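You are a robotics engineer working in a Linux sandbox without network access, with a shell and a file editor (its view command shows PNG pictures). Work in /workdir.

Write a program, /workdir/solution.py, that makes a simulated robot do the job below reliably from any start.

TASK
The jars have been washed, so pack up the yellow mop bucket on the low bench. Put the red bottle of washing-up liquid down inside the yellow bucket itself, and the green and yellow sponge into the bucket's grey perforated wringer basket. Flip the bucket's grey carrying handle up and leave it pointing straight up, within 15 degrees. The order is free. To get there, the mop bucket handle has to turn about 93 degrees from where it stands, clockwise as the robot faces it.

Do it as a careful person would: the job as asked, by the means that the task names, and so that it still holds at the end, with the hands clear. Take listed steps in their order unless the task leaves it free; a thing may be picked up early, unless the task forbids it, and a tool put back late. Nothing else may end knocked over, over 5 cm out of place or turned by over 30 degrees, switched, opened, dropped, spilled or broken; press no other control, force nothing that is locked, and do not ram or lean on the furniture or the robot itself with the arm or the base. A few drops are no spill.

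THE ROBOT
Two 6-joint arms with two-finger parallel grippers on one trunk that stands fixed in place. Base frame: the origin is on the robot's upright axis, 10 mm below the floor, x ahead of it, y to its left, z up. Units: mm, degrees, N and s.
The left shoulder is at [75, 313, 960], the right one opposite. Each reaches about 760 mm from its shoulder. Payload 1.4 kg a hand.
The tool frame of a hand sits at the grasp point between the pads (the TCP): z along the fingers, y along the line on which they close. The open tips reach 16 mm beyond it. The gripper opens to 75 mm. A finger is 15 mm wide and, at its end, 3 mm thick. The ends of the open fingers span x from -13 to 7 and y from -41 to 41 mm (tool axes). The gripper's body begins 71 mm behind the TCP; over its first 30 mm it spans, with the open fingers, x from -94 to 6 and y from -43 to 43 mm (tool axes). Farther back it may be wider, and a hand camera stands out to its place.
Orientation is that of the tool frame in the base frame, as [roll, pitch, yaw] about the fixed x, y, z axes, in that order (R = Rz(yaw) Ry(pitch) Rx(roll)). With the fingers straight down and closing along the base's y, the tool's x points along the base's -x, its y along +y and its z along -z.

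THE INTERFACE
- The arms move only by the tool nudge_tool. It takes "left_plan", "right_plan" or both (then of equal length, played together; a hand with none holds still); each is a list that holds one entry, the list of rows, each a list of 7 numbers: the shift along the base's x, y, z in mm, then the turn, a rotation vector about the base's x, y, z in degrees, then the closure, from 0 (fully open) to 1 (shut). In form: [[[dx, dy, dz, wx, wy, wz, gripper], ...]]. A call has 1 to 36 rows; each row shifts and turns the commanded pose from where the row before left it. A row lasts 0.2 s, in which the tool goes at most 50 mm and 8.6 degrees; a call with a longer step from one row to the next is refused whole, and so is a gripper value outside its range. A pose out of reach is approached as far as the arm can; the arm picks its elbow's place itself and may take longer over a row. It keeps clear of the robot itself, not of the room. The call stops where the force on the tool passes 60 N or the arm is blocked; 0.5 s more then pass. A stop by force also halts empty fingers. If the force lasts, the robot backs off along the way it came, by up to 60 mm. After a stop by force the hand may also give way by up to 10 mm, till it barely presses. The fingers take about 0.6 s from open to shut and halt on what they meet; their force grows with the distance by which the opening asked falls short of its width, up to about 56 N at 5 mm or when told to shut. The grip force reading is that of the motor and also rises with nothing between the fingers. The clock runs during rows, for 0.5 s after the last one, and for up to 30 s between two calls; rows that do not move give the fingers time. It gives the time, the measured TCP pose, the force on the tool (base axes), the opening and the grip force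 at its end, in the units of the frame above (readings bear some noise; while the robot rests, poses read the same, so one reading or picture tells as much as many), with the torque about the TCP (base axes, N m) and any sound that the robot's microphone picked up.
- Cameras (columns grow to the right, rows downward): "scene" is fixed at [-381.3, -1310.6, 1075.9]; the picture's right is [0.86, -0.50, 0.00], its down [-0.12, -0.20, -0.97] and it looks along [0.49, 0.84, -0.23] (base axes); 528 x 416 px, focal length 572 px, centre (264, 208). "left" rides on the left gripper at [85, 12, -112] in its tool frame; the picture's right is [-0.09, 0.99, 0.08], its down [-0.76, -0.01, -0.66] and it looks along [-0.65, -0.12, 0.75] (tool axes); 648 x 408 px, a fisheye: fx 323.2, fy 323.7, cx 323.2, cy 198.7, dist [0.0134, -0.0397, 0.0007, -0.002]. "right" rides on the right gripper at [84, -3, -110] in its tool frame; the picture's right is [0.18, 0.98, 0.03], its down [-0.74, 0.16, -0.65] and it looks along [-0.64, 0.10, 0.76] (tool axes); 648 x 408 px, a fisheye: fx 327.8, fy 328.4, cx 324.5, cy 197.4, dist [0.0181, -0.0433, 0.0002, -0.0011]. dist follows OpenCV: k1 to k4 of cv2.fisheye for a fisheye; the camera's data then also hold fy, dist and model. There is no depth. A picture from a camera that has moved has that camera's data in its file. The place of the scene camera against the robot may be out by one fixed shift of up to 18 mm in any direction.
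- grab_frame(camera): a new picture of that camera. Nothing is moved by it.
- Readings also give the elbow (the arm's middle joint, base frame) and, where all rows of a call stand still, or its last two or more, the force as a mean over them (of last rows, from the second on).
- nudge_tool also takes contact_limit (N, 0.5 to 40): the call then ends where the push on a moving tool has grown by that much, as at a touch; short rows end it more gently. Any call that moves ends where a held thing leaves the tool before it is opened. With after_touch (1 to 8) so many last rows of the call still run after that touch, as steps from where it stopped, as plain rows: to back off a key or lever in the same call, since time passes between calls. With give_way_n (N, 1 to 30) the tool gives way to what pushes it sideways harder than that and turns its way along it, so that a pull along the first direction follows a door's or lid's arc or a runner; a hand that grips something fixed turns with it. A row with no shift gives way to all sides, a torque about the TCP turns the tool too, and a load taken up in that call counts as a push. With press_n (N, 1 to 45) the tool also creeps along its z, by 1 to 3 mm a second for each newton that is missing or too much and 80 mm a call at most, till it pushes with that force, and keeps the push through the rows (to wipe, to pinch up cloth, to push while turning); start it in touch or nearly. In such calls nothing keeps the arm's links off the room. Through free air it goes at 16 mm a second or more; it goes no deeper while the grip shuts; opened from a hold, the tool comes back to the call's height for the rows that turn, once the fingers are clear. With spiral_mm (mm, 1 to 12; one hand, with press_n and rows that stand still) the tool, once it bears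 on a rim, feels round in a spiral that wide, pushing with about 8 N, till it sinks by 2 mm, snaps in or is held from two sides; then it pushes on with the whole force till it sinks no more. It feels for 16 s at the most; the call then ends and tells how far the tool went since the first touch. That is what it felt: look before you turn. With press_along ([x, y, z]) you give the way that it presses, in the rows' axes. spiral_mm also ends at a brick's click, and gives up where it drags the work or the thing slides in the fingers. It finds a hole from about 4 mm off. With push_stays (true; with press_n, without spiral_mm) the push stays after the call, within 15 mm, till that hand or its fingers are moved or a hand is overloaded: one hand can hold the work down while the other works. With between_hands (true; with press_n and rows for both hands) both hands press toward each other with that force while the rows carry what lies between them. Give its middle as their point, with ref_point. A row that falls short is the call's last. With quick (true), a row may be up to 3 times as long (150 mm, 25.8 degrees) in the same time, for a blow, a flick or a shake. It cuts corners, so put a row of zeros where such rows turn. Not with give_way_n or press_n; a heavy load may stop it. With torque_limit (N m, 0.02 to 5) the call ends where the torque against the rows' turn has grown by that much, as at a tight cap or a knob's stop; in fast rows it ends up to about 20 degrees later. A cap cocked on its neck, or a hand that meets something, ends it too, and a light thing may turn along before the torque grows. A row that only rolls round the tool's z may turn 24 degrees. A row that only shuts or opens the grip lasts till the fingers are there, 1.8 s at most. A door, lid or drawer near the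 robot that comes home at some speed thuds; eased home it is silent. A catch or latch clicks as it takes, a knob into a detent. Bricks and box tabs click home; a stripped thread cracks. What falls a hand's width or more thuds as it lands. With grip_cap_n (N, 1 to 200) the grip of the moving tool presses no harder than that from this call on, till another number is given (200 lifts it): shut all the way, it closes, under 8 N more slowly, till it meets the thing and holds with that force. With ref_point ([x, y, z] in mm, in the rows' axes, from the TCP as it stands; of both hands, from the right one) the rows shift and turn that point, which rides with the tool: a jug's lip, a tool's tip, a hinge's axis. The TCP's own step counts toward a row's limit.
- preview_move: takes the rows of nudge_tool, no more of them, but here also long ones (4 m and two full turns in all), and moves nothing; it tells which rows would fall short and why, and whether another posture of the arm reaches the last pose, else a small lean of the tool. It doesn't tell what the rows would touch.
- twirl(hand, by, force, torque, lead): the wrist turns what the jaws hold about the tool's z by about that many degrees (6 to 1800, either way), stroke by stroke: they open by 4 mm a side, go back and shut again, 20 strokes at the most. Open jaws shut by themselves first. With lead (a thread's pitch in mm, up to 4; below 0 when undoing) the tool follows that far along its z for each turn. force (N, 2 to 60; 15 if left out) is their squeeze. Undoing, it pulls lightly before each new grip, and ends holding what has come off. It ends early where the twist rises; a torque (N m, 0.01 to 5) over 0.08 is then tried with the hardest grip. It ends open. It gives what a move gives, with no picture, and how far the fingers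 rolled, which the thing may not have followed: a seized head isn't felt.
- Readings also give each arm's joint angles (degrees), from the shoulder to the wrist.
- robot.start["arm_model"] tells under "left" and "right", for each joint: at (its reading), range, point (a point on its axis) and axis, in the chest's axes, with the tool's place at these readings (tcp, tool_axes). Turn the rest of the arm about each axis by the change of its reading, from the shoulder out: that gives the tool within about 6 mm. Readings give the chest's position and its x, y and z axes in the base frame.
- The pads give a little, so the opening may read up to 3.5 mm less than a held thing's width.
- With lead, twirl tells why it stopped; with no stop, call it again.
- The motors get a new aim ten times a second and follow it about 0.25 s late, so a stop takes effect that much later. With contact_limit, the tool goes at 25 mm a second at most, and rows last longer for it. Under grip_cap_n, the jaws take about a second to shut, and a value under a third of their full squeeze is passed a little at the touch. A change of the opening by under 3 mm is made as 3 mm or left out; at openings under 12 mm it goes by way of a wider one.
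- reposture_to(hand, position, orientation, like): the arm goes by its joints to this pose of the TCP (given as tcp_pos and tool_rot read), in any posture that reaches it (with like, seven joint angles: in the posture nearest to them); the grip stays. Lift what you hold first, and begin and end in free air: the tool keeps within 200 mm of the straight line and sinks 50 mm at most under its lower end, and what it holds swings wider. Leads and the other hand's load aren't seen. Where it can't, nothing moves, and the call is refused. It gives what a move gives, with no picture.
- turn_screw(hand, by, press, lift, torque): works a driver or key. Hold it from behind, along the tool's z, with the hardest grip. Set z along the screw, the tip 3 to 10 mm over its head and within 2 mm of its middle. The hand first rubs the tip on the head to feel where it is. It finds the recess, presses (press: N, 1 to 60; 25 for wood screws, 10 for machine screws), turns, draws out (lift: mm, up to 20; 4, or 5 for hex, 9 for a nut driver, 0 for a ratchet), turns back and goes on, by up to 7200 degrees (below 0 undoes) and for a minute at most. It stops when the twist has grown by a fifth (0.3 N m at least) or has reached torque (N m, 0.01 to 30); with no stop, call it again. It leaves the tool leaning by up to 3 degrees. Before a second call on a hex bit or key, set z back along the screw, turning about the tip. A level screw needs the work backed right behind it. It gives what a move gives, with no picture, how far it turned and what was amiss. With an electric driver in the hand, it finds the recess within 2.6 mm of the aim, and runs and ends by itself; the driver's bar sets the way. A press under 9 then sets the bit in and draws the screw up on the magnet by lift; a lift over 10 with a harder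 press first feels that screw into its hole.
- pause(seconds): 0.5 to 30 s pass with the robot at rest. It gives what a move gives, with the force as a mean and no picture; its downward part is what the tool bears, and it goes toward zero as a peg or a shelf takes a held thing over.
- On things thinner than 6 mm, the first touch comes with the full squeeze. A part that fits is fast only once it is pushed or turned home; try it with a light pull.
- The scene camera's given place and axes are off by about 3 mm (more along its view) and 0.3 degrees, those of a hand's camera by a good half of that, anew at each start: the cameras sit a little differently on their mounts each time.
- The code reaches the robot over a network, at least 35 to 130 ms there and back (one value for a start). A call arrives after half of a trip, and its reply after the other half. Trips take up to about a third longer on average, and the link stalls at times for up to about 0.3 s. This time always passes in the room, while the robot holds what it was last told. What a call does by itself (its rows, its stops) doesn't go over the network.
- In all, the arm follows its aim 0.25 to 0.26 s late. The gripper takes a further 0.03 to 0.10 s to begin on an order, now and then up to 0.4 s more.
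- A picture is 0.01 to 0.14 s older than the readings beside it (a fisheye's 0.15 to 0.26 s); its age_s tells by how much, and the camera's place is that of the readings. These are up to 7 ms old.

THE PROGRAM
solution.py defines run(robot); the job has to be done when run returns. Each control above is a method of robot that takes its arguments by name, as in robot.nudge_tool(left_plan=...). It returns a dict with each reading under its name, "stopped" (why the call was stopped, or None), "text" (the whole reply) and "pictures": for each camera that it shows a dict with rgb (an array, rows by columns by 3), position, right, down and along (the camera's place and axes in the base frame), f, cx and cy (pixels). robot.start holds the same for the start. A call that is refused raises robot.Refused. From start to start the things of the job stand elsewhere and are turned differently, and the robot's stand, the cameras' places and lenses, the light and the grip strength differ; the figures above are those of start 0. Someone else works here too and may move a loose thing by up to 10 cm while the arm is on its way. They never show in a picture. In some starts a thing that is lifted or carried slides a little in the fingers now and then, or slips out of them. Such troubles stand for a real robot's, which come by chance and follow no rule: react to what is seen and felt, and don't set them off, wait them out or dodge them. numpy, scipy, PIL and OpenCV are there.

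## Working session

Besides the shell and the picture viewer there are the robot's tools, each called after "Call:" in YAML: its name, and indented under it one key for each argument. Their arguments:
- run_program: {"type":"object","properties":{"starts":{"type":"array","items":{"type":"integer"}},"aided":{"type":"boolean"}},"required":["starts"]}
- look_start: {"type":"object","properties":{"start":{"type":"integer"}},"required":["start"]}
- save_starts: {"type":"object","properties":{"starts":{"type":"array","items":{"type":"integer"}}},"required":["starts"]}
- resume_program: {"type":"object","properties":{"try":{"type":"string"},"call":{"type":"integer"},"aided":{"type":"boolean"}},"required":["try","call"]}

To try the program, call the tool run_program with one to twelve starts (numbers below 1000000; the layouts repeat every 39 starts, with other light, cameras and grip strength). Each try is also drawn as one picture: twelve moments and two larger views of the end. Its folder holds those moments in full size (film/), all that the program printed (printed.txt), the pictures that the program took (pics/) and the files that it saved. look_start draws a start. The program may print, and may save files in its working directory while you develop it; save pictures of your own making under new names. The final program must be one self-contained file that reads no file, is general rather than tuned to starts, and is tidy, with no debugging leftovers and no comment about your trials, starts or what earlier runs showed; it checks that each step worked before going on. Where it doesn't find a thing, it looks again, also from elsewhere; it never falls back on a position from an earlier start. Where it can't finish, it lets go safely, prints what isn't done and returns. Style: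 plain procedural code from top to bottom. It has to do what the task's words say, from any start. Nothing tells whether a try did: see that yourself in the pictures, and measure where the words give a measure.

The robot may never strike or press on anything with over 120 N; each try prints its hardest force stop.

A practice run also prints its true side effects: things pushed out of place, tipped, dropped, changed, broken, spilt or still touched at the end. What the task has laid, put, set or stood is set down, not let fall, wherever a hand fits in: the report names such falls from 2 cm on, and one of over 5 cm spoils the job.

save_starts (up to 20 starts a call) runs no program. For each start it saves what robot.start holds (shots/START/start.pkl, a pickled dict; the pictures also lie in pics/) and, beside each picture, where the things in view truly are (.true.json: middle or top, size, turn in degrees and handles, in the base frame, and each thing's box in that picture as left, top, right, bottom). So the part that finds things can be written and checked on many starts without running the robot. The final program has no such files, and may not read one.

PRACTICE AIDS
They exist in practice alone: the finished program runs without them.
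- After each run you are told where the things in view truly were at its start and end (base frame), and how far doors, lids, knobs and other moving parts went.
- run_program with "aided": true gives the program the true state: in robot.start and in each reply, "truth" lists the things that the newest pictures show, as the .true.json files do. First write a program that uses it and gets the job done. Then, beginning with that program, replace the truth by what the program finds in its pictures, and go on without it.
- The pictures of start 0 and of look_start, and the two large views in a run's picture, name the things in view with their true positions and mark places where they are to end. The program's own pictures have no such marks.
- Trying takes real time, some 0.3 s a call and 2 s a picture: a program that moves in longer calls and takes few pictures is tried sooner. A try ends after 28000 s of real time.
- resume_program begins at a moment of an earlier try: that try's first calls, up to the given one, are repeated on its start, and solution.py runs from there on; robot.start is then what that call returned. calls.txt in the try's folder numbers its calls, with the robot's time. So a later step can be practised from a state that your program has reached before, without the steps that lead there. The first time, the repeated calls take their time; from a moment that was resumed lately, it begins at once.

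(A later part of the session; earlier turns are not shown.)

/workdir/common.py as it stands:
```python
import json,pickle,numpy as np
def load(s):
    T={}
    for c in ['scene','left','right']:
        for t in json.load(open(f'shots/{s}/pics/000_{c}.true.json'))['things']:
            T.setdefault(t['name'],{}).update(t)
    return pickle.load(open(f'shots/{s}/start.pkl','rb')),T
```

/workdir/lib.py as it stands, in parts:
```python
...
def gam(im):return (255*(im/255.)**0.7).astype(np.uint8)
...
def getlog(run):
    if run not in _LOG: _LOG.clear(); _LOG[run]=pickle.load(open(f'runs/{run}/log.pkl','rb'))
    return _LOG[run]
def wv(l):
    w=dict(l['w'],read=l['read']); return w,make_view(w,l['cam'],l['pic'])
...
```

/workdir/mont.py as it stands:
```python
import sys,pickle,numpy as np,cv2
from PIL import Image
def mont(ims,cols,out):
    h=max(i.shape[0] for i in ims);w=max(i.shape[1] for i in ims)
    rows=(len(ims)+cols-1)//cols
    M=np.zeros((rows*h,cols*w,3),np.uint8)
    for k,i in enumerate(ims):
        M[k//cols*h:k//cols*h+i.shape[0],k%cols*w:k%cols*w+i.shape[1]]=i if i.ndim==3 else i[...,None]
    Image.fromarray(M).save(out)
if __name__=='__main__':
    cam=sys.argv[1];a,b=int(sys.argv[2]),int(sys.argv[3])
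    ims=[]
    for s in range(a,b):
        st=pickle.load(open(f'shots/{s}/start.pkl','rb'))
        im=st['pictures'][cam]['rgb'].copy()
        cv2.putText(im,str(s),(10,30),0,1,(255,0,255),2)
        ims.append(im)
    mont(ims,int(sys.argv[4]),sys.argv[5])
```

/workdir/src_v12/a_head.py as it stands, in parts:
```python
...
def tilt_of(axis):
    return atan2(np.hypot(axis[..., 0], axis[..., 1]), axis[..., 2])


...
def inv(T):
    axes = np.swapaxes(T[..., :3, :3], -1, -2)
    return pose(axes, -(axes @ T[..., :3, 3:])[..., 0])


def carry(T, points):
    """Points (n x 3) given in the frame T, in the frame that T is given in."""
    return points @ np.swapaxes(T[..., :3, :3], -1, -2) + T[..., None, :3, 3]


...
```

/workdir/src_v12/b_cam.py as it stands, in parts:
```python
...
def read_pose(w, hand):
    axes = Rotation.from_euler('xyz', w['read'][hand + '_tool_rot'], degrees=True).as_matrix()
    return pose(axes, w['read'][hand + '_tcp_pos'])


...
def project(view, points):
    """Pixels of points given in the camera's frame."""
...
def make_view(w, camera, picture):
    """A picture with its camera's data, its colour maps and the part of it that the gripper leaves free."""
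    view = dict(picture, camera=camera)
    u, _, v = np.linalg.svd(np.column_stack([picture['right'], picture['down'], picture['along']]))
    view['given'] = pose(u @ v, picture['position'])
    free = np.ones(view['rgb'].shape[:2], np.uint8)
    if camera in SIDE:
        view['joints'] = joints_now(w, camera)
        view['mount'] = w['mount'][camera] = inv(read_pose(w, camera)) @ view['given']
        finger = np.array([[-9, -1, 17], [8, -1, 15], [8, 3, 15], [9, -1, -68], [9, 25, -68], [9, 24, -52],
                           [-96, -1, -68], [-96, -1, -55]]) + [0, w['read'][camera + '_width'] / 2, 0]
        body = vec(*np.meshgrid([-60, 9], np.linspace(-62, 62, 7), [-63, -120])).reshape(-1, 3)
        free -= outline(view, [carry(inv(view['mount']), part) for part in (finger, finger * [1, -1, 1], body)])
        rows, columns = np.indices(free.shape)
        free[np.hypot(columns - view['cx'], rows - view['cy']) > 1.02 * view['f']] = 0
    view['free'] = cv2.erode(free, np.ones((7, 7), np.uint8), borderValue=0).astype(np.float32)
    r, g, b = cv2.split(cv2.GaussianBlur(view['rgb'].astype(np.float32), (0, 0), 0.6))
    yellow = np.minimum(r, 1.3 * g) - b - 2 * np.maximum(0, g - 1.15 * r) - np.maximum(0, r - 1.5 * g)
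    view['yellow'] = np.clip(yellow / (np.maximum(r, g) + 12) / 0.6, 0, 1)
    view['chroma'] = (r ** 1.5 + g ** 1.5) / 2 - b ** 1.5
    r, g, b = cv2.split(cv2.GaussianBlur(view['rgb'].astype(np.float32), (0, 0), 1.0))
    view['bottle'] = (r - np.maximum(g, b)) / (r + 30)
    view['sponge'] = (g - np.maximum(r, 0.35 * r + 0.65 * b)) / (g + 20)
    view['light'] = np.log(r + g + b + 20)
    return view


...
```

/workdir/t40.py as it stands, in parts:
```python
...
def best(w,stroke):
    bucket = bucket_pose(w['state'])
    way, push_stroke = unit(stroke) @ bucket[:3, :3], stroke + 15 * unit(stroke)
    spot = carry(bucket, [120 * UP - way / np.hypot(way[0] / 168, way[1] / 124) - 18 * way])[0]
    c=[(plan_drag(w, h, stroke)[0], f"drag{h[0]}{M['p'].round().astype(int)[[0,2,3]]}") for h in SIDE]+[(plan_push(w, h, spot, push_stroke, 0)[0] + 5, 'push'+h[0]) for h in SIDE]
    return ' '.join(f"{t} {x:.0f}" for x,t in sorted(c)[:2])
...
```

View /workdir/m.png

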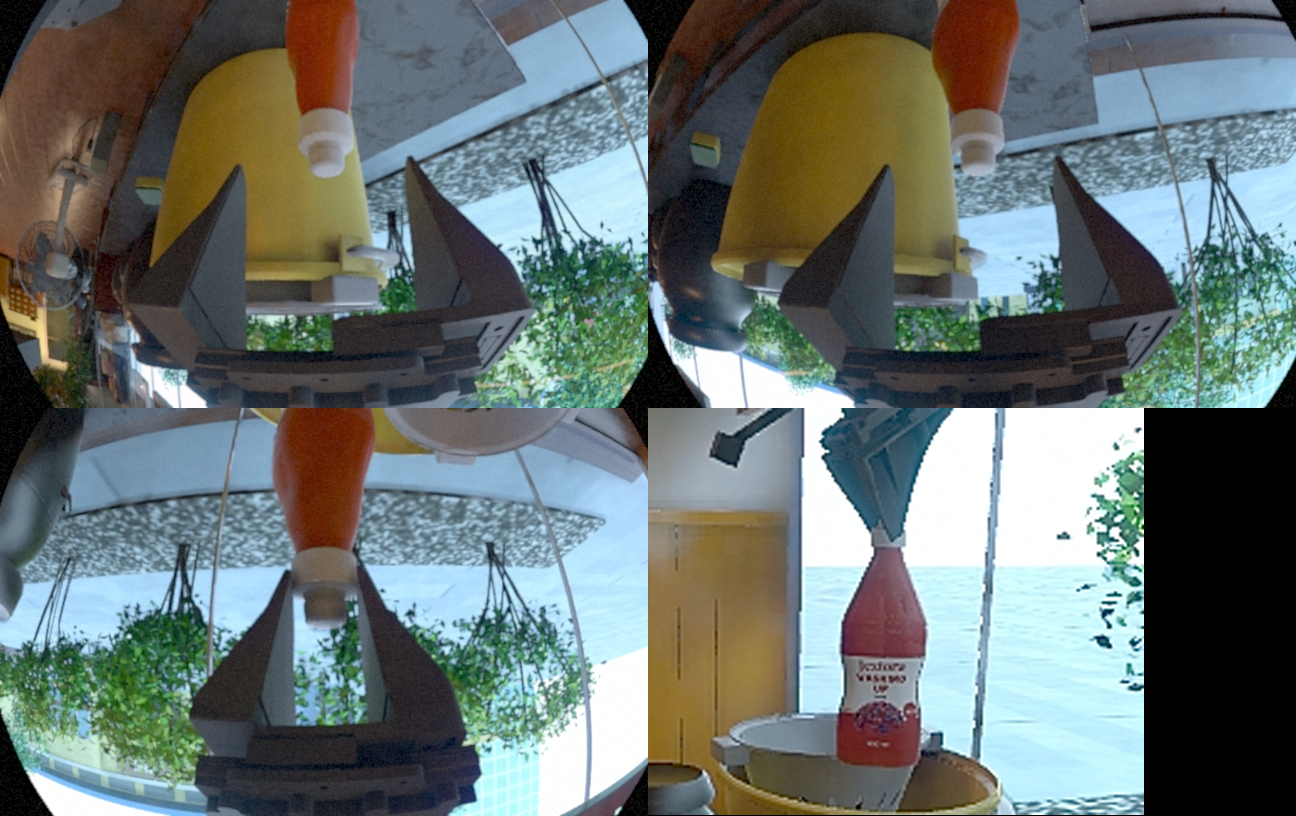

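```bash
cd /workdir && cat src/a_head.py && cat src/f_things.py
```

```text
"""Packs the mop bucket: bottle into the bucket, sponge into the wringer basket, handle upright.

Lengths are in mm and angles in degrees; a pose is a 4 x 4 matrix. The dict `w` holds all that is known about
the robot and the room. The bucket's frame lies on the bench under its middle, with x toward the basket.
"""
from contextlib import suppress

import cv2
import numpy as np
from scipy.ndimage import map_coordinates
from scipy.spatial.transform import Rotation

UP = np.array([0.0, 0.0, 1.0])

# The arms. Joints: azimuth, shoulder, elbow, wrist pitch, wrist yaw, roll.
SIDE = {'left': 1.0, 'right': -1.0}
ARM_BASE = {hand: np.array([60.0, 300.0 * side, 960.0]) for hand, side in SIDE.items()}
SHOULDER, UPPER_ARM, FOREARM, WRIST, TOOL_Z, TOOL_X, ELBOW_BEND = 20.0, 264.0, 252.2, 74.0, 166.5, 44.0, 13.76
JOINT_MIN = np.array([-140.0, -80.0, 25.0, -88.0, 10.0, -118.0])
JOINT_MAX = np.array([140.0, 117.9, 170.0, 88.0, 170.0, 118.0])
STIFFNESS = np.array([80.0, 80.0, 80.0, 10.0, 10.0, 10.0])  # N m / rad
FRICTION = np.array([0.15, 0.85, 0.45, 0.4, 0.3, 0.25])  # how far a joint stays behind its order
FLEX = np.array([0, -0.49, 1, -0.51, 0, 0])  # bends a stretched arm's elbow and leaves its hand in place
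PARK = {hand: np.array([35.0 * side, -10, 95, 70, 90, 0]) for hand, side in SIDE.items()}
OPEN = 75.0
MOST_DRAWN = 120.0  # how far the bucket may be drawn near for a while

# The bucket: half-axes and heights of its rings.
RIM, FOOT, WALL_TOP = (184.5, 135.8, 261.5), (153.7, 112.7, 4.0), (178.0, 131.4, 258.0)
BASKET_X, BASKET_RIM, BASKET_FLOOR = 64.5, (107.5, 107.5, 290.5), (64.0, 64.0, 157.0)
HANDLE, HANDLE_BAR, HINGE_Z, HANDLE_DOWN = (194.5, 143.0, 0.0), (8.7, 4.3), 246.0, 93.0

# The bottle's rings from foot to nozzle, and the big jar's radius over its height.
BOTTLE = [(36, 22, 0), (38.5, 23.5, 20), (35, 23, 90), (38, 24.5, 112), (37.5, 24, 130), (26, 19, 153), (11, 11, 193),
          (15.4, 15.4, 193), (15.4, 15.4, 210), (8, 8, 225)]
JAR = [0, 80, 170, 240, 300, 345, 385, 420, 444], [115, 150, 175, 182, 172, 148, 152, 145, 122]
CAP, NOZZLE = 90.0, 116.0  # the heights over the bottle's middle at which the fingers hold its cap or its nozzle
LABEL = 0.25  # the share of red in the bottle's label
RELEASE = {'bottle': 44.0, 'sponge': 74.0}  # openings that let go

# The colour maps in which the loose things show, each with the least value and the least contrast.
SHADES = {'bottle': [('bottle', 0.3, 0.2), ('bottle', 0.45, 0.17)],
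          'sponge': [('sponge', 0.1, 0.07), ('sponge', 0.22, 0.09), ('yellow', 0.4, 0.35)]}

# The ways in which they can rest: how far they are tipped, and the heights of their middle and their coloured part.
RESTS = {'bottle': [((0, 0, 0), 112, 150), ((90, 0, 0), 25, 25)],
         'sponge': [((0, 0, 0), 16, 30), ((90, 0, 0), 30, 30), ((180, 0, 0), 15, 20), ((0, 90, 0), 45, 45)]}


# ---------------------------------------------------------------- poses and kinematics

def unit(v):
    v = np.asarray(v, float)
    return v / (np.linalg.norm(v, axis=-1, keepdims=True) + 1e-12)


def sin(a):
    return np.sin(np.radians(a))


def cos(a):
    return np.cos(np.radians(a))


def atan2(y, x):
    return np.degrees(np.arctan2(y, x))


def tilt_of(axis):
    return atan2(np.hypot(axis[..., 0], axis[..., 1]), axis[..., 2])


def vec(x, y, z):
    return np.stack(np.broadcast_arrays(x, y, z), -1).astype(float)


def pose(axes=np.eye(3), place=(0, 0, 0)):
    place = np.asarray(place, float)
    T = np.zeros(np.broadcast_shapes(axes.shape[:-2], place.shape[:-1]) + (4, 4))
    T[..., :3, :3], T[..., :3, 3], T[..., 3, 3] = axes, place, 1
    return T


def shift(place):
    return pose(place=place)


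BACK = shift([0, 0, -50])  # from a grasp to where the fingers are clear


def turn(rotvec):
    rotvec = np.array(rotvec, float)
    axes = Rotation.from_rotvec(rotvec.reshape(-1, 3), degrees=True).as_matrix()
    return pose(axes.reshape(rotvec.shape + (3,)))


def turn_between(A, B):
    return Rotation.from_matrix(B[..., :3, :3] @ np.swapaxes(A[..., :3, :3], -1, -2)).as_rotvec(degrees=True)


def inv(T):
    axes = np.swapaxes(T[..., :3, :3], -1, -2)
    return pose(axes, -(axes @ T[..., :3, 3:])[..., 0])


def carry(T, points):
    """Points (n x 3) given in the frame T, in the frame that T is given in."""
    return points @ np.swapaxes(T[..., :3, :3], -1, -2) + T[..., None, :3, 3]


def arm_shape(hand, q):
    """The tool's pose, and the elbow, the wrist's two joints and its motor."""
    out, across = vec(cos(q[..., 0]), sin(q[..., 0]), 0), vec(-sin(q[..., 0]), cos(q[..., 0]), 0)
    shoulder, elbow, pitch, yaw, roll = (q[..., i:i + 1] for i in range(1, 6))
    upper, fore, link, x0 = (sin(a) * out + cos(a) * UP for a in (
        shoulder, shoulder + elbow - ELBOW_BEND, shoulder + elbow + pitch, shoulder + elbow + pitch + 90))
    at_elbow = ARM_BASE[hand] + SHOULDER * out + UPPER_ARM * upper
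    at_pitch = at_elbow + FOREARM * fore
    at_yaw = at_pitch + WRIST * link
    z = sin(yaw) * link + cos(yaw) * across
    x = cos(roll) * x0 + sin(roll) * np.cross(z, x0)
    tool = pose(np.stack([x, np.cross(z, x), z], -1), at_yaw + TOOL_Z * z + TOOL_X * x)
    return tool, (at_elbow, at_pitch, at_yaw, at_yaw - 58 * x0)


def arm_joints(hand, T):
    """Joint angles for a tool pose. Beyond reach the elbow's angle goes on falling, below its range."""
    x, z = T[..., :3, 0], T[..., :3, 2]
    wrist = T[..., :3, 3] - TOOL_Z * z - TOOL_X * x - ARM_BASE[hand]
    azimuth = atan2(wrist[..., 1], wrist[..., 0])
    out, across = vec(cos(azimuth), sin(azimuth), 0), vec(-sin(azimuth), cos(azimuth), 0)
    yaw = np.degrees(np.arccos(np.clip((z * across).sum(-1), -1, 1)))
    link = atan2((z * out).sum(-1), z[..., 2]) % 360
    r, h = (wrist * out).sum(-1) - SHOULDER - WRIST * sin(link), wrist[..., 2] - WRIST * cos(link)
    c = (r * r + h * h - UPPER_ARM ** 2 - FOREARM ** 2) / (2 * UPPER_ARM * FOREARM)
    bend = np.degrees(np.arccos(np.clip(c, -1, 1)))
    shoulder = atan2(r, h) - atan2(FOREARM * sin(bend), UPPER_ARM + FOREARM * cos(bend))
    x0 = vec(cos(link) * cos(azimuth), cos(link) * sin(azimuth), -sin(link))
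    roll = atan2((x * np.cross(z, x0)).sum(-1), (x * x0).sum(-1))
    elbow = bend + ELBOW_BEND
    return np.stack([azimuth, shoulder, elbow - 100 * np.maximum(c - 1, 0), link - shoulder - elbow, yaw, roll], -1)


# ---------------------------------------------------------------- seeing the bottle, the sponge and the jar

def thing_solids(name):
    """A thing's convex parts about its middle, each with how much of it shows the thing's colour."""
    if name == 'sponge':
        corners = np.array([[45, 25], [40, 30]])[:, None] * [[1, 1], [1, -1], [-1, 1], [-1, -1]]
        return [(share, vec(corners[..., :1], corners[..., 1:], z).reshape(-1, 3))
                for share, z in ((0.4, [-14, 9]), (1.0, [9, 15]))]
    around = np.arange(0, 360, 22.5)
    boxy = 1 + 0.07 * sin(2 * around[:, None]) ** 2 * [1, 1, 0]
    rings = [ring(size, around) * (boxy if size[0] > size[1] else 1) - 112 * UP for size in BOTTLE]
    parts = (0.8, rings[:2]), (LABEL, rings[1:3]), (0.9, rings[2:6]), (0.9, rings[5:7]), (0, rings[7:])
    return [(share, np.vstack(part)) for share, part in parts]


def bucket_parts(w, view):
    """Which part of the bucket shows in each pixel of a view."""
    return draw_bucket(view, inv(camera_pose(w['state'], view)) @ bucket_pose(w['state']), w['handle'])


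def fringe(mask, size):
    """The pixels that lie from half of this size to all of it outside a mask."""
    outer, inner = (cv2.dilate((mask > 0.5).astype(np.uint8), np.ones((side, side))) for side in (2 * size - 1, size))
    return outer > inner


def patches(w, view, name):
    """The pixels of the patches of a thing's colours that stand out from their surroundings, the clearest first."""
    clear, found = view['free'] * (cv2.dilate(bucket_parts(w, view), np.ones((5, 5))) == 0), []
    for key, least, step in SHADES[name]:
        _, labels, stats, _ = cv2.connectedComponentsWithStats((view[key] * clear > least).astype(np.uint8))
        for i in np.nonzero(stats[1:, 4] >= 40)[0] + 1:
            inside, around = labels == i, fringe(labels == i, 9) & (clear > 0)
            contrast = np.median(view[key][inside]) - np.median(view[key][around].tolist() or [1])
            found.append((contrast / step, np.argwhere(inside)[:, ::-1]))
    return [pixels for contrast, pixels in sorted(found, key=lambda entry: -entry[0]) if contrast > 1]


def misfits(name, shares, paint, foam, shade, tipped, sheen):
    """How badly each pixel suits the background and each solid. Sheen can hide the sponge's green. That of a tipped
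    sponge can look olive, and then only its deeper shade tells it from the foam. Which way round the bottle lies
    shows by its bright label."""
    misfit = (paint - shares[:, None, None]) ** 2
    if name == 'sponge':
        misfit[0] = np.maximum(misfit[0], 0.4 * foam ** 2)
        misfit[1] = (0.4 + 0.2 * paint) * (1 - foam) ** 2 + 0.05 * paint
        misfit[2] *= 0.15 - 0.12 * foam if tipped else 0.6 * foam + (1 - foam) * (1 - 0.88 * sheen)
        misfit[2] += 0.4 * foam * np.clip(2 - 5 * shade, 0, 1) * tipped
    else:
        misfit[2] += 0.4 * (1 - paint) * (shade > 0.1) * tipped
    return misfit


def fit_thing(w, view, name, patch, poses, low, high, sheen=False):
    """The pose, out of `poses(p)`, whose outline matches a patch best, and how well (1 is perfect)."""
    to_camera, solids = inv(camera_pose(w['state'], view)), thing_solids(name)
    inside = np.zeros_like(view['free'])
    inside[patch[:, 1], patch[:, 0]] = 1
    bucket = cv2.dilate(bucket_parts(w, view), np.ones((5, 5))) > 0
    middle = poses(np.add(low, high)[None] / 2)[0]
    whole = project(view, carry(to_camera @ middle, np.vstack([points for _, points in solids])))
    tipped = abs(middle[2, 2]) < 0.5
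    scale = 60 / np.ptp(0.8 * whole if tipped else patch, axis=0).max()
    offset = 70 - scale * patch.mean(0)
    shade = np.percentile(view['light'][inside > 0], 90) - view['light']
    window = (shade < -0.35) & (name == 'sponge')  # daylight can look as green as the sponge
    colour, yellow, shade, free, bucket, inside = (
        cv2.warpAffine(image.astype(np.float32), np.c_[scale * np.eye(2), offset], (140, 140))
        for image in (view[name] * ~window, view['yellow'], shade, view['free'], bucket, inside))
    level = np.clip(np.percentile(view[name][patch[:, 1], patch[:, 0]], 70), 0.12, 0.4 if tipped else 1)
    ground = np.clip(np.percentile(colour[fringe(inside, 15)].tolist() or [0], 85), 0, 0.7 * level)
    paint = np.clip(4 * (colour - ground) / (level - ground) - 1.2, 0, 1)
    paint = paint * ((name == 'bottle') | (yellow < 0.42))
    eye = inv(to_camera)[:2, 3]
    in_front = np.linalg.norm(middle[:2, 3] - eye) < np.linalg.norm(w['state'][:2] - eye) - 40
    seen = (free > 0.5) & ((bucket < 0.5) | (paint > 0.6) | in_front & (yellow > 0.5))
    foam = np.clip(4 * yellow - 0.8, 0, 1) * (1 - bucket / 2)
    shares = np.array([0, *(share for share, _ in solids)])
    misfit = misfits(name, shares, paint, foam, shade, tipped, sheen) * seen

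    def drawings(p):
        """For each pose, the number of the solid that shows in each pixel."""
        parts = [carry(to_camera @ poses(p), points) for _, points in solids]
        corners = [np.round(16 * (scale * project(view, part) + offset)).astype(np.int32) for part in parts]
        for i, order in enumerate(np.argsort([-np.linalg.norm(part.mean(1), axis=1) for part in parts], axis=0).T):
            drawn = np.zeros(seen.shape, np.uint8)
            for k in order.tolist():
                cv2.fillConvexPoly(drawn, cv2.convexHull(corners[k][i]), k + 1, 8, 4)
            yield drawn

    def misses(drawn):
        return np.take_along_axis(misfit, drawn[None], 0)[0]

    p, _ = optimise(lambda p: np.array([misses(drawn).sum() for drawn in drawings(p)]), low, high, 30, 12 * len(low))
    drawn = next(drawings(p[None]))
    coloured = shares[drawn]
    unsure = (coloured == LABEL) | (drawn == 4) & tipped  # a lying bottle's neck can mirror the window
    zone = seen & ((coloured + inside > 0) | tipped & (foam * np.minimum(2 - 5 * shade, 1) > 0.6)) & ~unsure
    match = 1 - misses(drawn)[zone].sum() / (misfit[0][zone].sum() + 1)
    in_view, spill = coloured[seen].sum() / (coloured.sum() + 1), np.mean(paint[fringe(drawn, 11)].tolist() or [0])
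    dull_label = tipped * np.mean((shade > 0.1)[seen & (coloured == LABEL)].tolist() or [0])
    return poses(p[None])[0], match - lack(in_view, 0.6) - lack(0.25, spill) - lack(0.65, dull_label)


def spot_thing(w, view, name):
    """The pose of a thing that rests on the bench, or None if the view does not show it."""
    eye, bench, best = camera_pose(w['state'], view), w['state'][2] + 3, (0.72, None)
    for patch in patches(w, view, name):
        rays = sight(view, patch) @ eye[:3, :3].T
        ray = unit(rays.mean(0))
        for rank, (tipped, height, patch_height) in enumerate(RESTS[name]):
            distance = (bench + patch_height - eye[2, 3]) / min(ray[2], -1e-3)
            spot = (eye[:3, 3] + distance * ray)[:2]
            from_bucket = ellipse_gap(*(spot - w['state'][:2]) @ bucket_pose(w['state'])[:2, :2], *FOOT[:2])
            area = len(patch) * (distance / view['f']) ** 2
            if 300 < area < 16000 and 0 < from_bucket < 480 and np.hypot(spot[0], abs(spot[1]) - 300) < 780:
                resting, slack = shift((bench + height) * UP) @ turn(tipped), 95 if name == 'bottle' and rank else 60
                T, match = fit_thing(w, view, name, patch, lambda p: shift(p * [1, 1, 0]) @ turn(p * UP) @ resting,
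                                     [*spot - slack, -180], [*spot + slack, 180])
                as_before = w[name] is not None and np.linalg.norm((T - w[name])[:3, 3]) < 40
                merit = match - 0.05 * (rank > 0) + 0.15 * (as_before and name == 'bottle')
                best = max(best, (merit, T), key=lambda entry: entry[0])
        if best[0] > 0.8:
            break
    return best[1]


def refit_thing(w, view, name):
    """The shift by which a close view shows a thing to be off its believed place, or None if it is not near that.
    One view tells little about distance, so the shift along the line of sight hardly exceeds that across it."""
    eye, middle = camera_pose(w['state'], view), w[name][:3, 3]
    covered = outline(view, [carry(inv(eye) @ w[name], points) for _, points in thing_solids(name)]) * view['free']
    if covered.sum() < 200:
        return np.zeros(3)
    line = unit(middle - eye[:3, 3])
    right = unit(np.cross(eye[:3, 1], line))

    def poses(p):
        moved = np.c_[p[:, :2], p[:, 2] * (3 + np.hypot(p[:, 0], p[:, 1]))] @ [right, np.cross(line, right), line]
        return shift(middle + moved) @ turn(p[:, 3:] * UP) @ shift(-middle) @ w[name]

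    slack, flat_view = np.array([42, 42, 1, 5]), line[2] > -0.65
    T, match = fit_thing(w, view, name, np.argwhere(covered)[:, ::-1], poses, -slack, slack, flat_view)
    return T[:3, 3] - middle if match > 0.4 else None


def spot_swivel(w, view):
    """The pose in the hand of the bottle that hangs by its cap."""
    tool, eye = tool_pose(w, view['camera']), camera_pose(w['state'], view)
    covered = outline(view, [carry(inv(eye) @ tool @ w['held'], points) for _, points in thing_solids('bottle')])
    return inv(tool) @ fit_thing(w, view, 'bottle', np.argwhere(covered)[:, ::-1],
                                 lambda p: tool @ turn(p) @ w['held'], [-5, -40, -5], [5, 40, 5])[0]


def sponge_comes_along(before, after):
    """Tells if the sponge's green shows in the same place between the fingers in two views."""
    between = vec(*np.meshgrid([-45, 45], [-35, 35], [-30, 45])).reshape(-1, 3)
    zone = outline(after, [carry(inv(after['mount']), between)]) * after['free']
    first, second = (cv2.morphologyEx((view['sponge'] > 0.08) * zone, cv2.MORPH_OPEN, np.ones((15, 15))) > 0
                     for view in (before, after))
    return (first & second).sum() > 0.75 * (first | second).sum() + 200


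def shows_packed(w, view, name):
    """Tells if the sponge's colours show inside the basket, or the bottle's or its cap's inside the bucket itself."""
    in_camera = inv(camera_pose(w['state'], view)) @ bucket_pose(w['state'])
    rim, x, part, size = (BASKET_RIM, BASKET_X, 5, 18) if name == 'sponge' else (WALL_TOP, 0, 2, 12)
    inside = outline(view, [carry(in_camera, ring(rim, np.arange(0, 360, 10), x))]) * (bucket_parts(w, view) == part)
    inside = cv2.erode(inside, np.ones((5, 5))) * view['free'] > 0
    if name == 'sponge':
        shows = (view['sponge'] > 0.08) | (view['yellow'] > 0.4)
    else:
        red, light = (view[key] - np.median(view[key][inside].tolist() or [0]) for key in ('bottle', 'light'))
        shows = (red > 0.18) | (view['yellow'] < 0.3) & (light > 0)
    pixels = int(size * view['f'] / np.linalg.norm(carry(in_camera, vec([x], 0, 200)))) + 1
    disc = cv2.getStructuringElement(cv2.MORPH_ELLIPSE, (pixels, pixels))
    return bool(view['tracked'] and cv2.erode((shows & inside).astype(np.uint8), disc).any())


def spot_jar(w, views):
    """The middle of the big jar's foot, from its dark outline and its bright lid, or None if it is out of view."""
    grid = vec(*np.meshgrid(np.arange(200, 900, 8), np.arange(-850, 100, 8)), w['state'][2]).reshape(-1, 3)
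    grid, score = grid[np.linalg.norm(grid - w['state'][:3], axis=1) > 330, None], 0
    z = np.linspace(0, 320, 14)
    r = np.interp(z, *JAR)
    radii, heights, dark = np.r_[r, r, [JAR[1][-1]] * 24], np.r_[z, z, [JAR[0][-1]] * 24], np.r_[[1] * 28, [-1] * 24]
    for view in views:
        eye = camera_pose(w['state'], view)
        x, y, height = np.moveaxis(eye[:3, 3] - grid, -1, 0)
        spread = np.degrees(np.arccos(np.clip((r + np.gradient(r, z) * (height - z)) / np.hypot(x, y), -1, 1)))
        angles = atan2(y, x) + np.c_[spread, -spread, np.tile(np.arange(0, 360, 15), (len(grid), 1))]
        light = np.where(view['free'] > 0, view['light'], np.nan)
        inner, outer = (project(view, carry(inv(eye), grid + vec(size * cos(angles), size * sin(angles), heights)))
                        for size in (radii - 9, radii + 9))
        inner, outer = sample(light, np.clip([inner, outer], 0, np.subtract(light.shape[::-1], 1)), 0)
        score = score + np.nansum(np.clip(dark * (outer - inner), -0.25, 0.25) - 0.06, axis=1)
    return grid[score.argmax(), 0] if score.max() > 0 else None


def spot_handle(w, views):
    """The angle from upright at which a smooth grey bar with two edges shows best, and how clearly."""
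    angles, score = np.arange(-93, 93.1, 1.0), 0
    frames = bucket_pose(w['state']) @ handle_frame(angles)
    line = carry(frames, ring(HANDLE, np.linspace(195, 345, 61)))
    along, up = unit(np.gradient(line, axis=1)), frames[:, None, :3, 2]
    for view in views:
        eye = camera_pose(w['state'], view)
        normal = unit(np.cross(along, line - eye[:3, 3]))
        half = np.hypot(HANDLE_BAR[0] * (normal * np.cross(along, up)).sum(-1), HANDLE_BAR[1] * (normal * up).sum(-1))
        middle, edge = (project(view, carry(inv(eye), line + s * half[..., None] * normal)) for s in (0, 1))
        across, colours = edge - middle, np.log(cv2.GaussianBlur(view['rgb'].astype(np.float32), (0, 0), 0.8) + 10)
        pixels = np.array([middle + s * (across + 3 * unit(across)) for s in (0, -1, 1)])
        inside, *beside = np.stack([sample(channel, pixels) for channel in cv2.split(colours)], -1)
        contrast = np.clip([np.linalg.norm(side - inside, axis=-1) for side in beside], 0, 0.4).mean(0)
        rough = np.clip(np.linalg.norm(np.gradient(inside, axis=1), axis=-1), 0, 0.2)
        merit = contrast - 0.12 - 2 * rough - 0.5 * np.clip(sample(view['yellow'], middle) - 0.4, 0, 1)
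        score = score + (merit * sample(view['free'], middle, 0)).sum(1)
    return angles[score.argmax()], score.max()
```

```bash
cd /workdir && cat > t97.py <<'EOF'
from mont import *
import glob,json
ims=[]
for d in sorted(glob.glob('runs/06[345]_*')):
    for f in sorted(glob.glob(d+'/pics/*_left.png')):
        im=np.array(Image.open(f).convert('RGB')).astype(float)
        c=im[10:110,290:360].mean((0,1));j=json.load(open(f[:-3]+'json'))
        r=im[100:135,305:345].mean((0,1))
        if c[0]>1.6*c[1] and r[0]>1.5*r[1] and j['position'][2]>850:
            g=(255*(im/255.)**0.6).astype(np.uint8)[90:270,245:405].copy()
            cv2.putText(g,d[-4:],(2,175),0,.5,(255,0,255),2);ims.append(g);break
mont(ims,9,'m.png');print(len(ims))
EOF
python t97.py
```

```text
34
```

View /workdir/m.png

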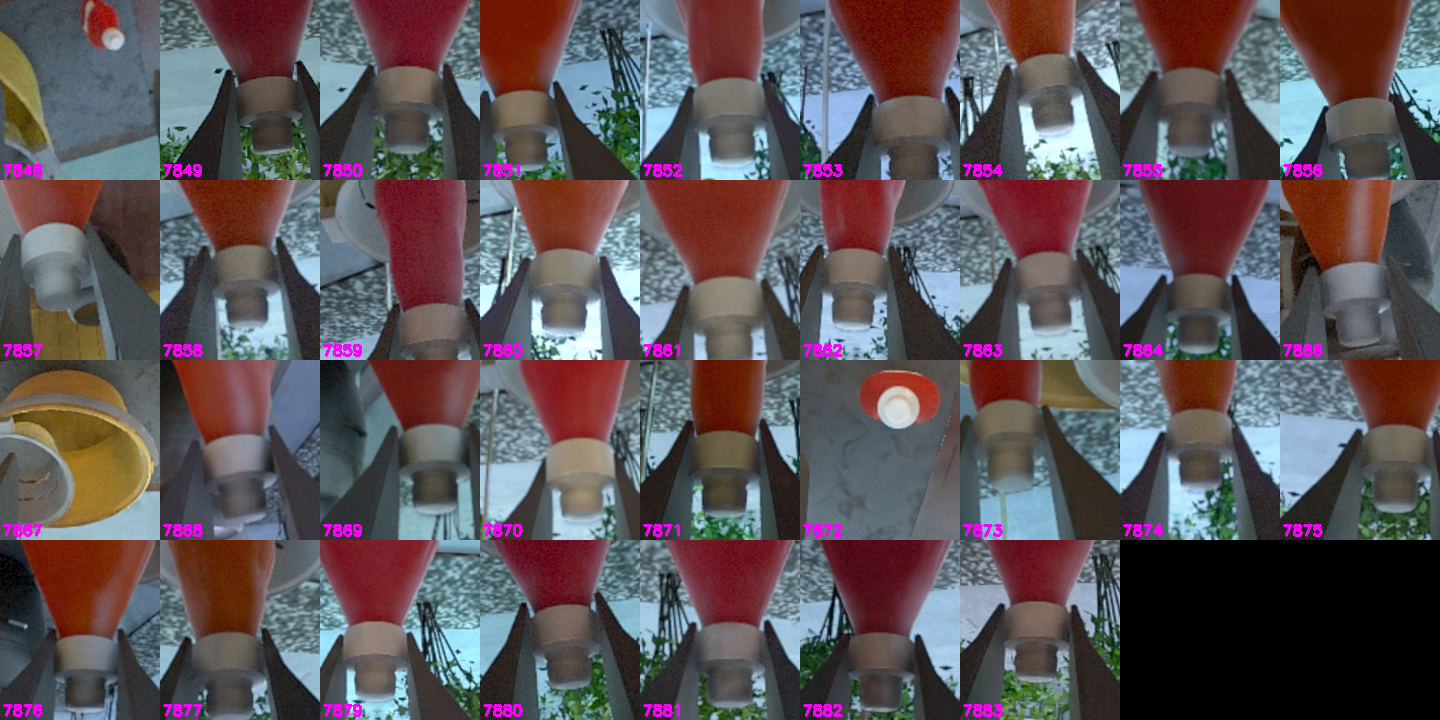

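```bash
cd /workdir && grep -n "shift(cap)" src_v7/h_plan.py src_v10/h_plan.py | cut -c1-200; ls -t t*.py | head -10; for f in t92.py t93.py; do echo "## $f"; cat $f; done; ls runs/*/calls.pkl | wc -l
```

```text
src_v7/h_plan.py:141:    T = shift(cap) @ attitude(bearing(hand, cap) + p[:, 0], 0, p[:, 1], 0) @ shift([4, 0, 1])
src_v10/h_plan.py:142:    T = shift(cap) @ attitude(bearing(hand, cap) + p[:, 0], 0, p[:, 1], 0) @ shift([4, 0, 1])
t97.py
t96.py
t95.py
t94.py
t93.py
t92.py
t91.py
t90.py
t89.py
t88.py
## t92.py
from lib import *
from PIL import Image
ims=[]
for f in sorted(glob.glob('runs/*/log.pkl')):
    if f<'runs/030': continue
    for l in pickle.load(open(f,'rb')):
        if 'take_hold' in l['tag'] and l['cam']=='left' and 26<l['read']['left_width']<33 and l['truth']['washing-up liquid']['tilt']<20:
            w,v=wv(l);c=project(v,carry(inv(v['mount']),np.zeros((1,3))))[0].astype(int)
            im=cv2.resize(gam(l['pic']['rgb'])[c[1]-75:c[1]+75,c[0]-80:c[0]+80],None,fx=1.6,fy=1.6)
            cv2.putText(im,f"{f[5:8]}_{f[14:-8]} {l['read']['left_width']}",(2,14),0,.5,(0,255,0),1);ims.append((l['read']['left_width'],im))
ims.sort(key=lambda x:x[0]);print(len(ims));ims=[i for _,i in ims];ims=(ims[:7]+ims[-3:])
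Image.fromarray(np.vstack([np.hstack(ims[:5]),np.hstack(ims[5:])])).save('v/a.png')
## t93.py
from lib import *
from multiprocessing import Pool
np.set_printoptions(precision=0)
def one(f):
    out=[]
    for l in pickle.load(open(f,'rb')):
        if 'take_hold' in l['tag'] and l['cam']=='left' and 26<l['read']['left_width']<33 and l['truth']['washing-up liquid']['tilt']<20:
            w,v=wv(l);eye=camera_pose(w['state'],v);B=w['bottle'];T=tool_pose(w,'left')
            cov=outline(v,[carry(inv(eye)@B,p) for _,p in thing_solids('bottle')])*v['free']
            X,m=fit_thing(w,v,'bottle',np.argwhere(cov)[:,::-1],lambda p:shift(p[:,:3])@B@shift(90*UP)@turn(p[:,3:])@shift(-90*UP),[-15]*3+[-4]*3,[15]*3+[4]*3)
            H=inv(T)@X
            out.append((l['read']['left_width'],f[5:-8],carry(inv(T)@B,vec([0],0,90))[0],carry(H,vec([0],0,90))[0],round(float(atan2(-H[0,2],-H[2,2]))),round(float(m),2)))
    return out
for r in sorted(sum(Pool(2).map(one,[f for f in sorted(glob.glob('runs/*/log.pkl')) if f>sys.argv[1]]),[]),key=lambda r:r[0]): print(*r)
216
```

```bash
cd /workdir && cat > t98.py <<'EOF'
import pickle,glob,numpy as np,re
from scipy.spatial.transform import Rotation as R
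np.set_printoptions(precision=0,suppress=True,linewidth=200)
N={'b':0,'s':0}
for f in sorted(glob.glob('runs/*/calls.pkl')):
    if f<'runs/020': continue
    C=pickle.load(open(f,'rb'));out=[]
    for h in('left','right'):
        ep=None
        for k,(n,kw,r) in enumerate(C):
            if h+'_width' not in r: continue
            wd,F=r[h+'_width'],r[h+'_grasp_force'];z=r[h+'_tcp_pos'][2]
            g=kw[h+'_plan'][0][-1][6] if h+'_plan' in kw else None
            if ep is None and g is not None and g>0.5 and wd>24 and F>0.8:
                ep=dict(kind='b' if g>0.99 else 's',t=r['t'],z=z,w=wd,k=k);N[ep['kind']]+=1
            elif ep:
                if g is not None and g<0.5: ep=None
                elif 'left the tool' in r['text'] or wd<ep['w']-6:
                    out.append(f"{ep['kind']} c{ep['k']} dt{r['t']-ep['t']:.0f} dz{z-ep['z']:.0f} w{ep['w']:.0f}>{wd:.0f}");ep=None
    if out: print(f[5:-10].replace('start',''),' | '.join(out))
print(N)
EOF
python t98.py
```

```text
022_24 b c71 dt3 dz57 w30>0
023_38 b c118 dt18 dz300 w30>23
026_6 b c32 dt3 dz64 w30>0 | b c51 dt3 dz54 w30>0
033_14 b c88 dt3 dz56 w29>0 | b c105 dt2 dz39 w30>15
034_32 b c26 dt12 dz224 w30>0
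036_114 b c32 dt2 dz45 w31>0
036_85 b c67 dt2 dz46 w30>0 | b c81 dt3 dz48 w30>0
037_114 b c104 dt3 dz47 w31>0 | b c169 dt3 dz44 w30>0 | b c183 dt2 dz44 w32>0
037_6 b c157 dt3 dz53 w30>0 | b c219 dt3 dz53 w31>0 | b c237 dt3 dz52 w32>0
037_82 b c54 dt2 dz45 w30>0 | b c94 dt2 dz41 w29>0 | b c108 dt2 dz40 w29>0
037_85 b c194 dt2 dz43 w30>0
038_81 b c28 dt3 dz49 w30>0 | b c44 dt2 dz48 w30>0 | b c189 dt3 dz51 w35>0
038_87 b c185 dt3 dz60 w30>0 | b c199 dt3 dz52 w30>0 | b c242 dt3 dz58 w30>0
041_88 b c116 dt3 dz75 w30>0
042_49 b c54 dt16 dz304 w29>0
043_2040 b c54 dt2 dz49 w30>17
043_2050 b c128 dt2 dz43 w30>0
044_2040 b c35 dt2 dz37 w30>16
054_7827 b c29 dt3 dz67 w30>0
055_7833 b c33 dt2 dz50 w30>0 | b c47 dt3 dz47 w30>0
056_2049 b c32 dt3 dz52 w30>0 | b c84 dt3 dz38 w30>17
056_7813 b c82 dt8 dz180 w36>29
058_7813 b c31 dt7 dz24 w30>17
060_7839 b c326 dt45 dz363 w30>0
062_7826 b c162 dt3 dz51 w30>0
062_7833 b c30 dt3 dz50 w30>0
062_7839 b c80 dt3 dz63 w30>0 | b c94 dt3 dz61 w30>0
062_7841 b c129 dt4 dz77 w30>0 | b c146 dt3 dz58 w30>0
{'b': 409, 's': 0}
```

```bash
cd /workdir && export OMP_NUM_THREADS=1 && cat > t99.py <<'EOF'
from lib import *
def sh(a,b,c):
    a,b=(np.log(cv2.GaussianBlur(x.astype(np.float32),(0,0),1)+8) for x in(a,b))
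    a,b=(x[...,0]-x[...,1] for x in(a,b))
    pa,pb=(x[c[1]-70:c[1]+30,c[0]-8:c[0]+8].mean(1) for x in(a,b))
    return int(np.argmin(np.diff(pb))-np.argmin(np.diff(pa)))
for f in sorted(glob.glob('runs/*/log.pkl')):
    try:L=pickle.load(open(f,'rb'))
    except: continue
    s='';ref=None
    for l in L:
        if l['cam']!='left':continue
        if 26<l['read']['left_width']<36:
            w,v=wv(l);c=project(v,carry(inv(v['mount']),np.zeros((1,3))))[0].astype(int)
            if ref is None: ref=l['pic']['rgb'];s+=' |'
            else: s+=f" {sh(ref,l['pic']['rgb'],c)}"
        else: ref=None
    if s: print(f[5:-8],s)
EOF
python t99.py 2>&1 | tail -40
```

```text
Traceback (most recent call last):
  File "/workdir/t99.py", line 14, in <module>
    w,v=wv(l);c=project(v,carry(inv(v['mount']),np.zeros((1,3))))[0].astype(int)
        ~~^^^
  File "/workdir/lib.py", line 21, in wv
    w=dict(l['w'],read=l['read']); return w,make_view(w,l['cam'],l['pic'])
           ~^^^^^
KeyError: 'w'
```

```bash
cd /workdir && export OMP_NUM_THREADS=1 && sed -i "s/if l\['cam'\]!='left':continue/if l['cam']!='left' or not l.get('w') or f<'runs\/020':continue/" t99.py && python t99.py 2>&1 | tail -40
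```

```text
021_start7  | 0 0 0 -15
022_start16  | 0 0 0 26
022_start18  | -6 -6 -6 50
023_start32  | -9 -15 -15 1
023_start35  | 1 1 1 12
023_start37  | 0 0 0 12
025_start24  | | -7 -7 -7 -7
026_start19  | | -1 -2 -1 -55
026_start32  |
026_start35  |
026_start6  | | |
027_start32  |
027_start35  |
030_start35  | | 0 0 0 1
034_start32  | | 0 0 0 0
035_start35  | 10 | -1 -1 -1 -11
036_start81  | -9 -9 -9 29
039_start50  | 0 0 1 49
048_start2052  | -14 -13 -21 62
048_start2060  | 0 1 0 12
050_start3908  | -2 -2 -2 -2
056_start2049  | | | | 0 -1 -1 -1
057_start2049  |
058_start7813  | | -23 -28 -28 30
060_start7836  | -2 -1 -2 -2 -2 -38
060_start7839  | -16
061_start7836  | 0 | 0 | 0 | 0 | 0 | 0 | 0 | 0 | 0 | 0 | -1 | 0 | 0 | 0 | 0 | 0 | 0 | 0 | 0 | 0 | 0 | 0 | 0 | 0 | 0 | 0 | 0
061_start7842  | 0 | 0 | -1 | 0 | 0 | 1 | 0 | 0 | 0 | 0 | 0 | 0 | 0 | 0 | 0 | 0 | 0 | 0 | 0 | 0 | 0 | 0 | 0 | 0
062_start117  | 0 -1 0 0
062_start156  | -1 -1 -27 -50
062_start7826  | | -1 -2 -5 -5
062_start7833  | | 0 0 0 42
062_start7838  | | -8 -8 -17 56
062_start7839  | | | -3 -3 -5 16
062_start7840  | -3 -3 -3 -32
062_start7841  | | | | 1 1 1 -7
062_start7844  | -20 -21 -20 -14
062_start7845  | | 1 1 1 5
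```

```bash
cd /workdir && export OMP_NUM_THREADS=1 && cat > t100.py <<'EOF'
from lib import *
rows=[]
for r in sys.argv[1:]:
    L=getlog(r);cur=[];best=[]
    for l in L:
        if l['cam']!='left' or not l.get('w'):continue
        if 26<l['read']['left_width']<36:
            w,v=wv(l);c=project(v,carry(inv(v['mount']),np.zeros((1,3))))[0].astype(int)
            im=cv2.resize(gam(l['pic']['rgb'])[c[1]-85:c[1]+55,c[0]-60:c[0]+60],None,fx=1.5,fy=1.5)
            cv2.putText(im,f"{r[9:]} t{l['read']['t']:.0f} {l['read']['left_width']} {l['read']['left_grasp_force']:.0f}",(2,204),0,.42,(255,0,255),1);cur.append(im);best=cur
            t=l['truth']['washing-up liquid'];T=read_pose(w,'left')
            print(r,l['tag'][:28],round(l['read']['t']),carry(inv(T),np.array([t['centre']]))[0].round(),t['tilt'],'slope',round(tilt_of(-T[:3,2])))
        else: cur=[]
    rows.append((best+[0*best[0]]*4)[:4])
mont([r[i] for i in range(4) for r in rows],len(rows),'m.png')
EOF
python t100.py 062_start7844 048_start2052 060_start7839 058_start7813 023_start32 062_start7838 062_start7833 | awk '!/set_down/' | cut -c1-110
```

```text
062_start7844 c57 take_hold/_grip 160 [ 50. -13.  79.] 1 slope 36
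062_start7844 c66 put_in/bucket_stays 194 [59.  3. 86.] 0 slope 36
062_start7844 c77 check_bucket/bucket_stay 206 [61.  4. 86.] 2 slope 35
062_start7844 c82 check_bucket/bucket_stay 212 [61.  0. 85.] 1 slope 36
062_start7844 c89 check_bucket/bucket_stay 218 [62. -1. 85.] 1 slope 35
048_start2052 c72 take_hold/_grip 159 [49.  5. 83.] 0 slope 32
048_start2052 c77 put_in/bucket_stays 180 [54. 16. 91.] 1 slope 33
048_start2052 c88 check_bucket/bucket_stay 190 [55. 15. 91.] 1 slope 32
048_start2052 c93 check_bucket/bucket_stay 196 [57. 17. 94.] 0 slope 32
048_start2052 c100 check_bucket/bucket_sta 202 [57. 19. 96.] 0 slope 32
060_start7839 c328 take_hold/_grip 682 [51.  6. 53.] 2 slope 38
060_start7839 c335 put_in/bucket_stays 710 [ 58. -13.  70.] 2 slope 40
058_start7813 c33 take_hold/_grip 93 [43.  6. 71.] 0 slope 34
058_start7813 c64 take_hold/_grip 165 [32.  3. 75.] 0 slope 27
058_start7813 c71 put_in/bucket_stays 188 [43. -7. 84.] 0 slope 28
058_start7813 c79 check_bucket/bucket_stay 197 [44. -7. 86.] 1 slope 28
058_start7813 c84 check_bucket/bucket_stay 202 [43. -6. 86.] 1 slope 28
058_start7813 c90 check_bucket/bucket_stay 208 [43. -6. 86.] 1 slope 28
023_start32 c73 pick_up/_grip 168 [56. -2. 69.] 0 slope 36
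023_start32 c79 put_in/bucket_stays 183 [60.  3. 75.] 1 slope 34
023_start32 c90 check_bucket/bucket_stay 194 [62.  2. 77.] 0 slope 35
023_start32 c96 check_bucket/bucket_stay 201 [61.  3. 75.] 1 slope 36
023_start32 c103 check_bucket/bucket_sta 207 [62.  4. 75.] 1 slope 36
062_start7838 c116 drag/_grip 274 [246. 186. -10.] 0 slope 49
062_start7838 c140 take_hold/_grip 328 [52.  1. 85.] 0 slope 34
062_start7838 c147 put_in/bucket_stays 354 [49. 19. 94.] 2 slope 34
062_start7838 c151 check_bucket/bucket_sta 358 [47. 19. 94.] 1 slope 32
062_start7838 c154 check_bucket/bucket_sta 362 [51. 18. 96.] 2 slope 32
062_start7838 c157 check_bucket/bucket_sta 364 [51. 19. 95.] 2 slope 32
062_start7833 c32 take_hold/_grip 96 [38.  1. 74.] 0 slope 33
062_start7833 c50 take_hold/_grip 129 [38.  1. 76.] 0 slope 33
062_start7833 c58 put_in/bucket_stays 152 [40.  2. 80.] 0 slope 34
062_start7833 c65 check_bucket/bucket_stay 159 [40.  2. 80.] 0 slope 34
062_start7833 c70 check_bucket/bucket_stay 164 [42.  2. 80.] 0 slope 34
062_start7833 c77 check_bucket/bucket_stay 171 [42.  3. 80.] 0 slope 34
```

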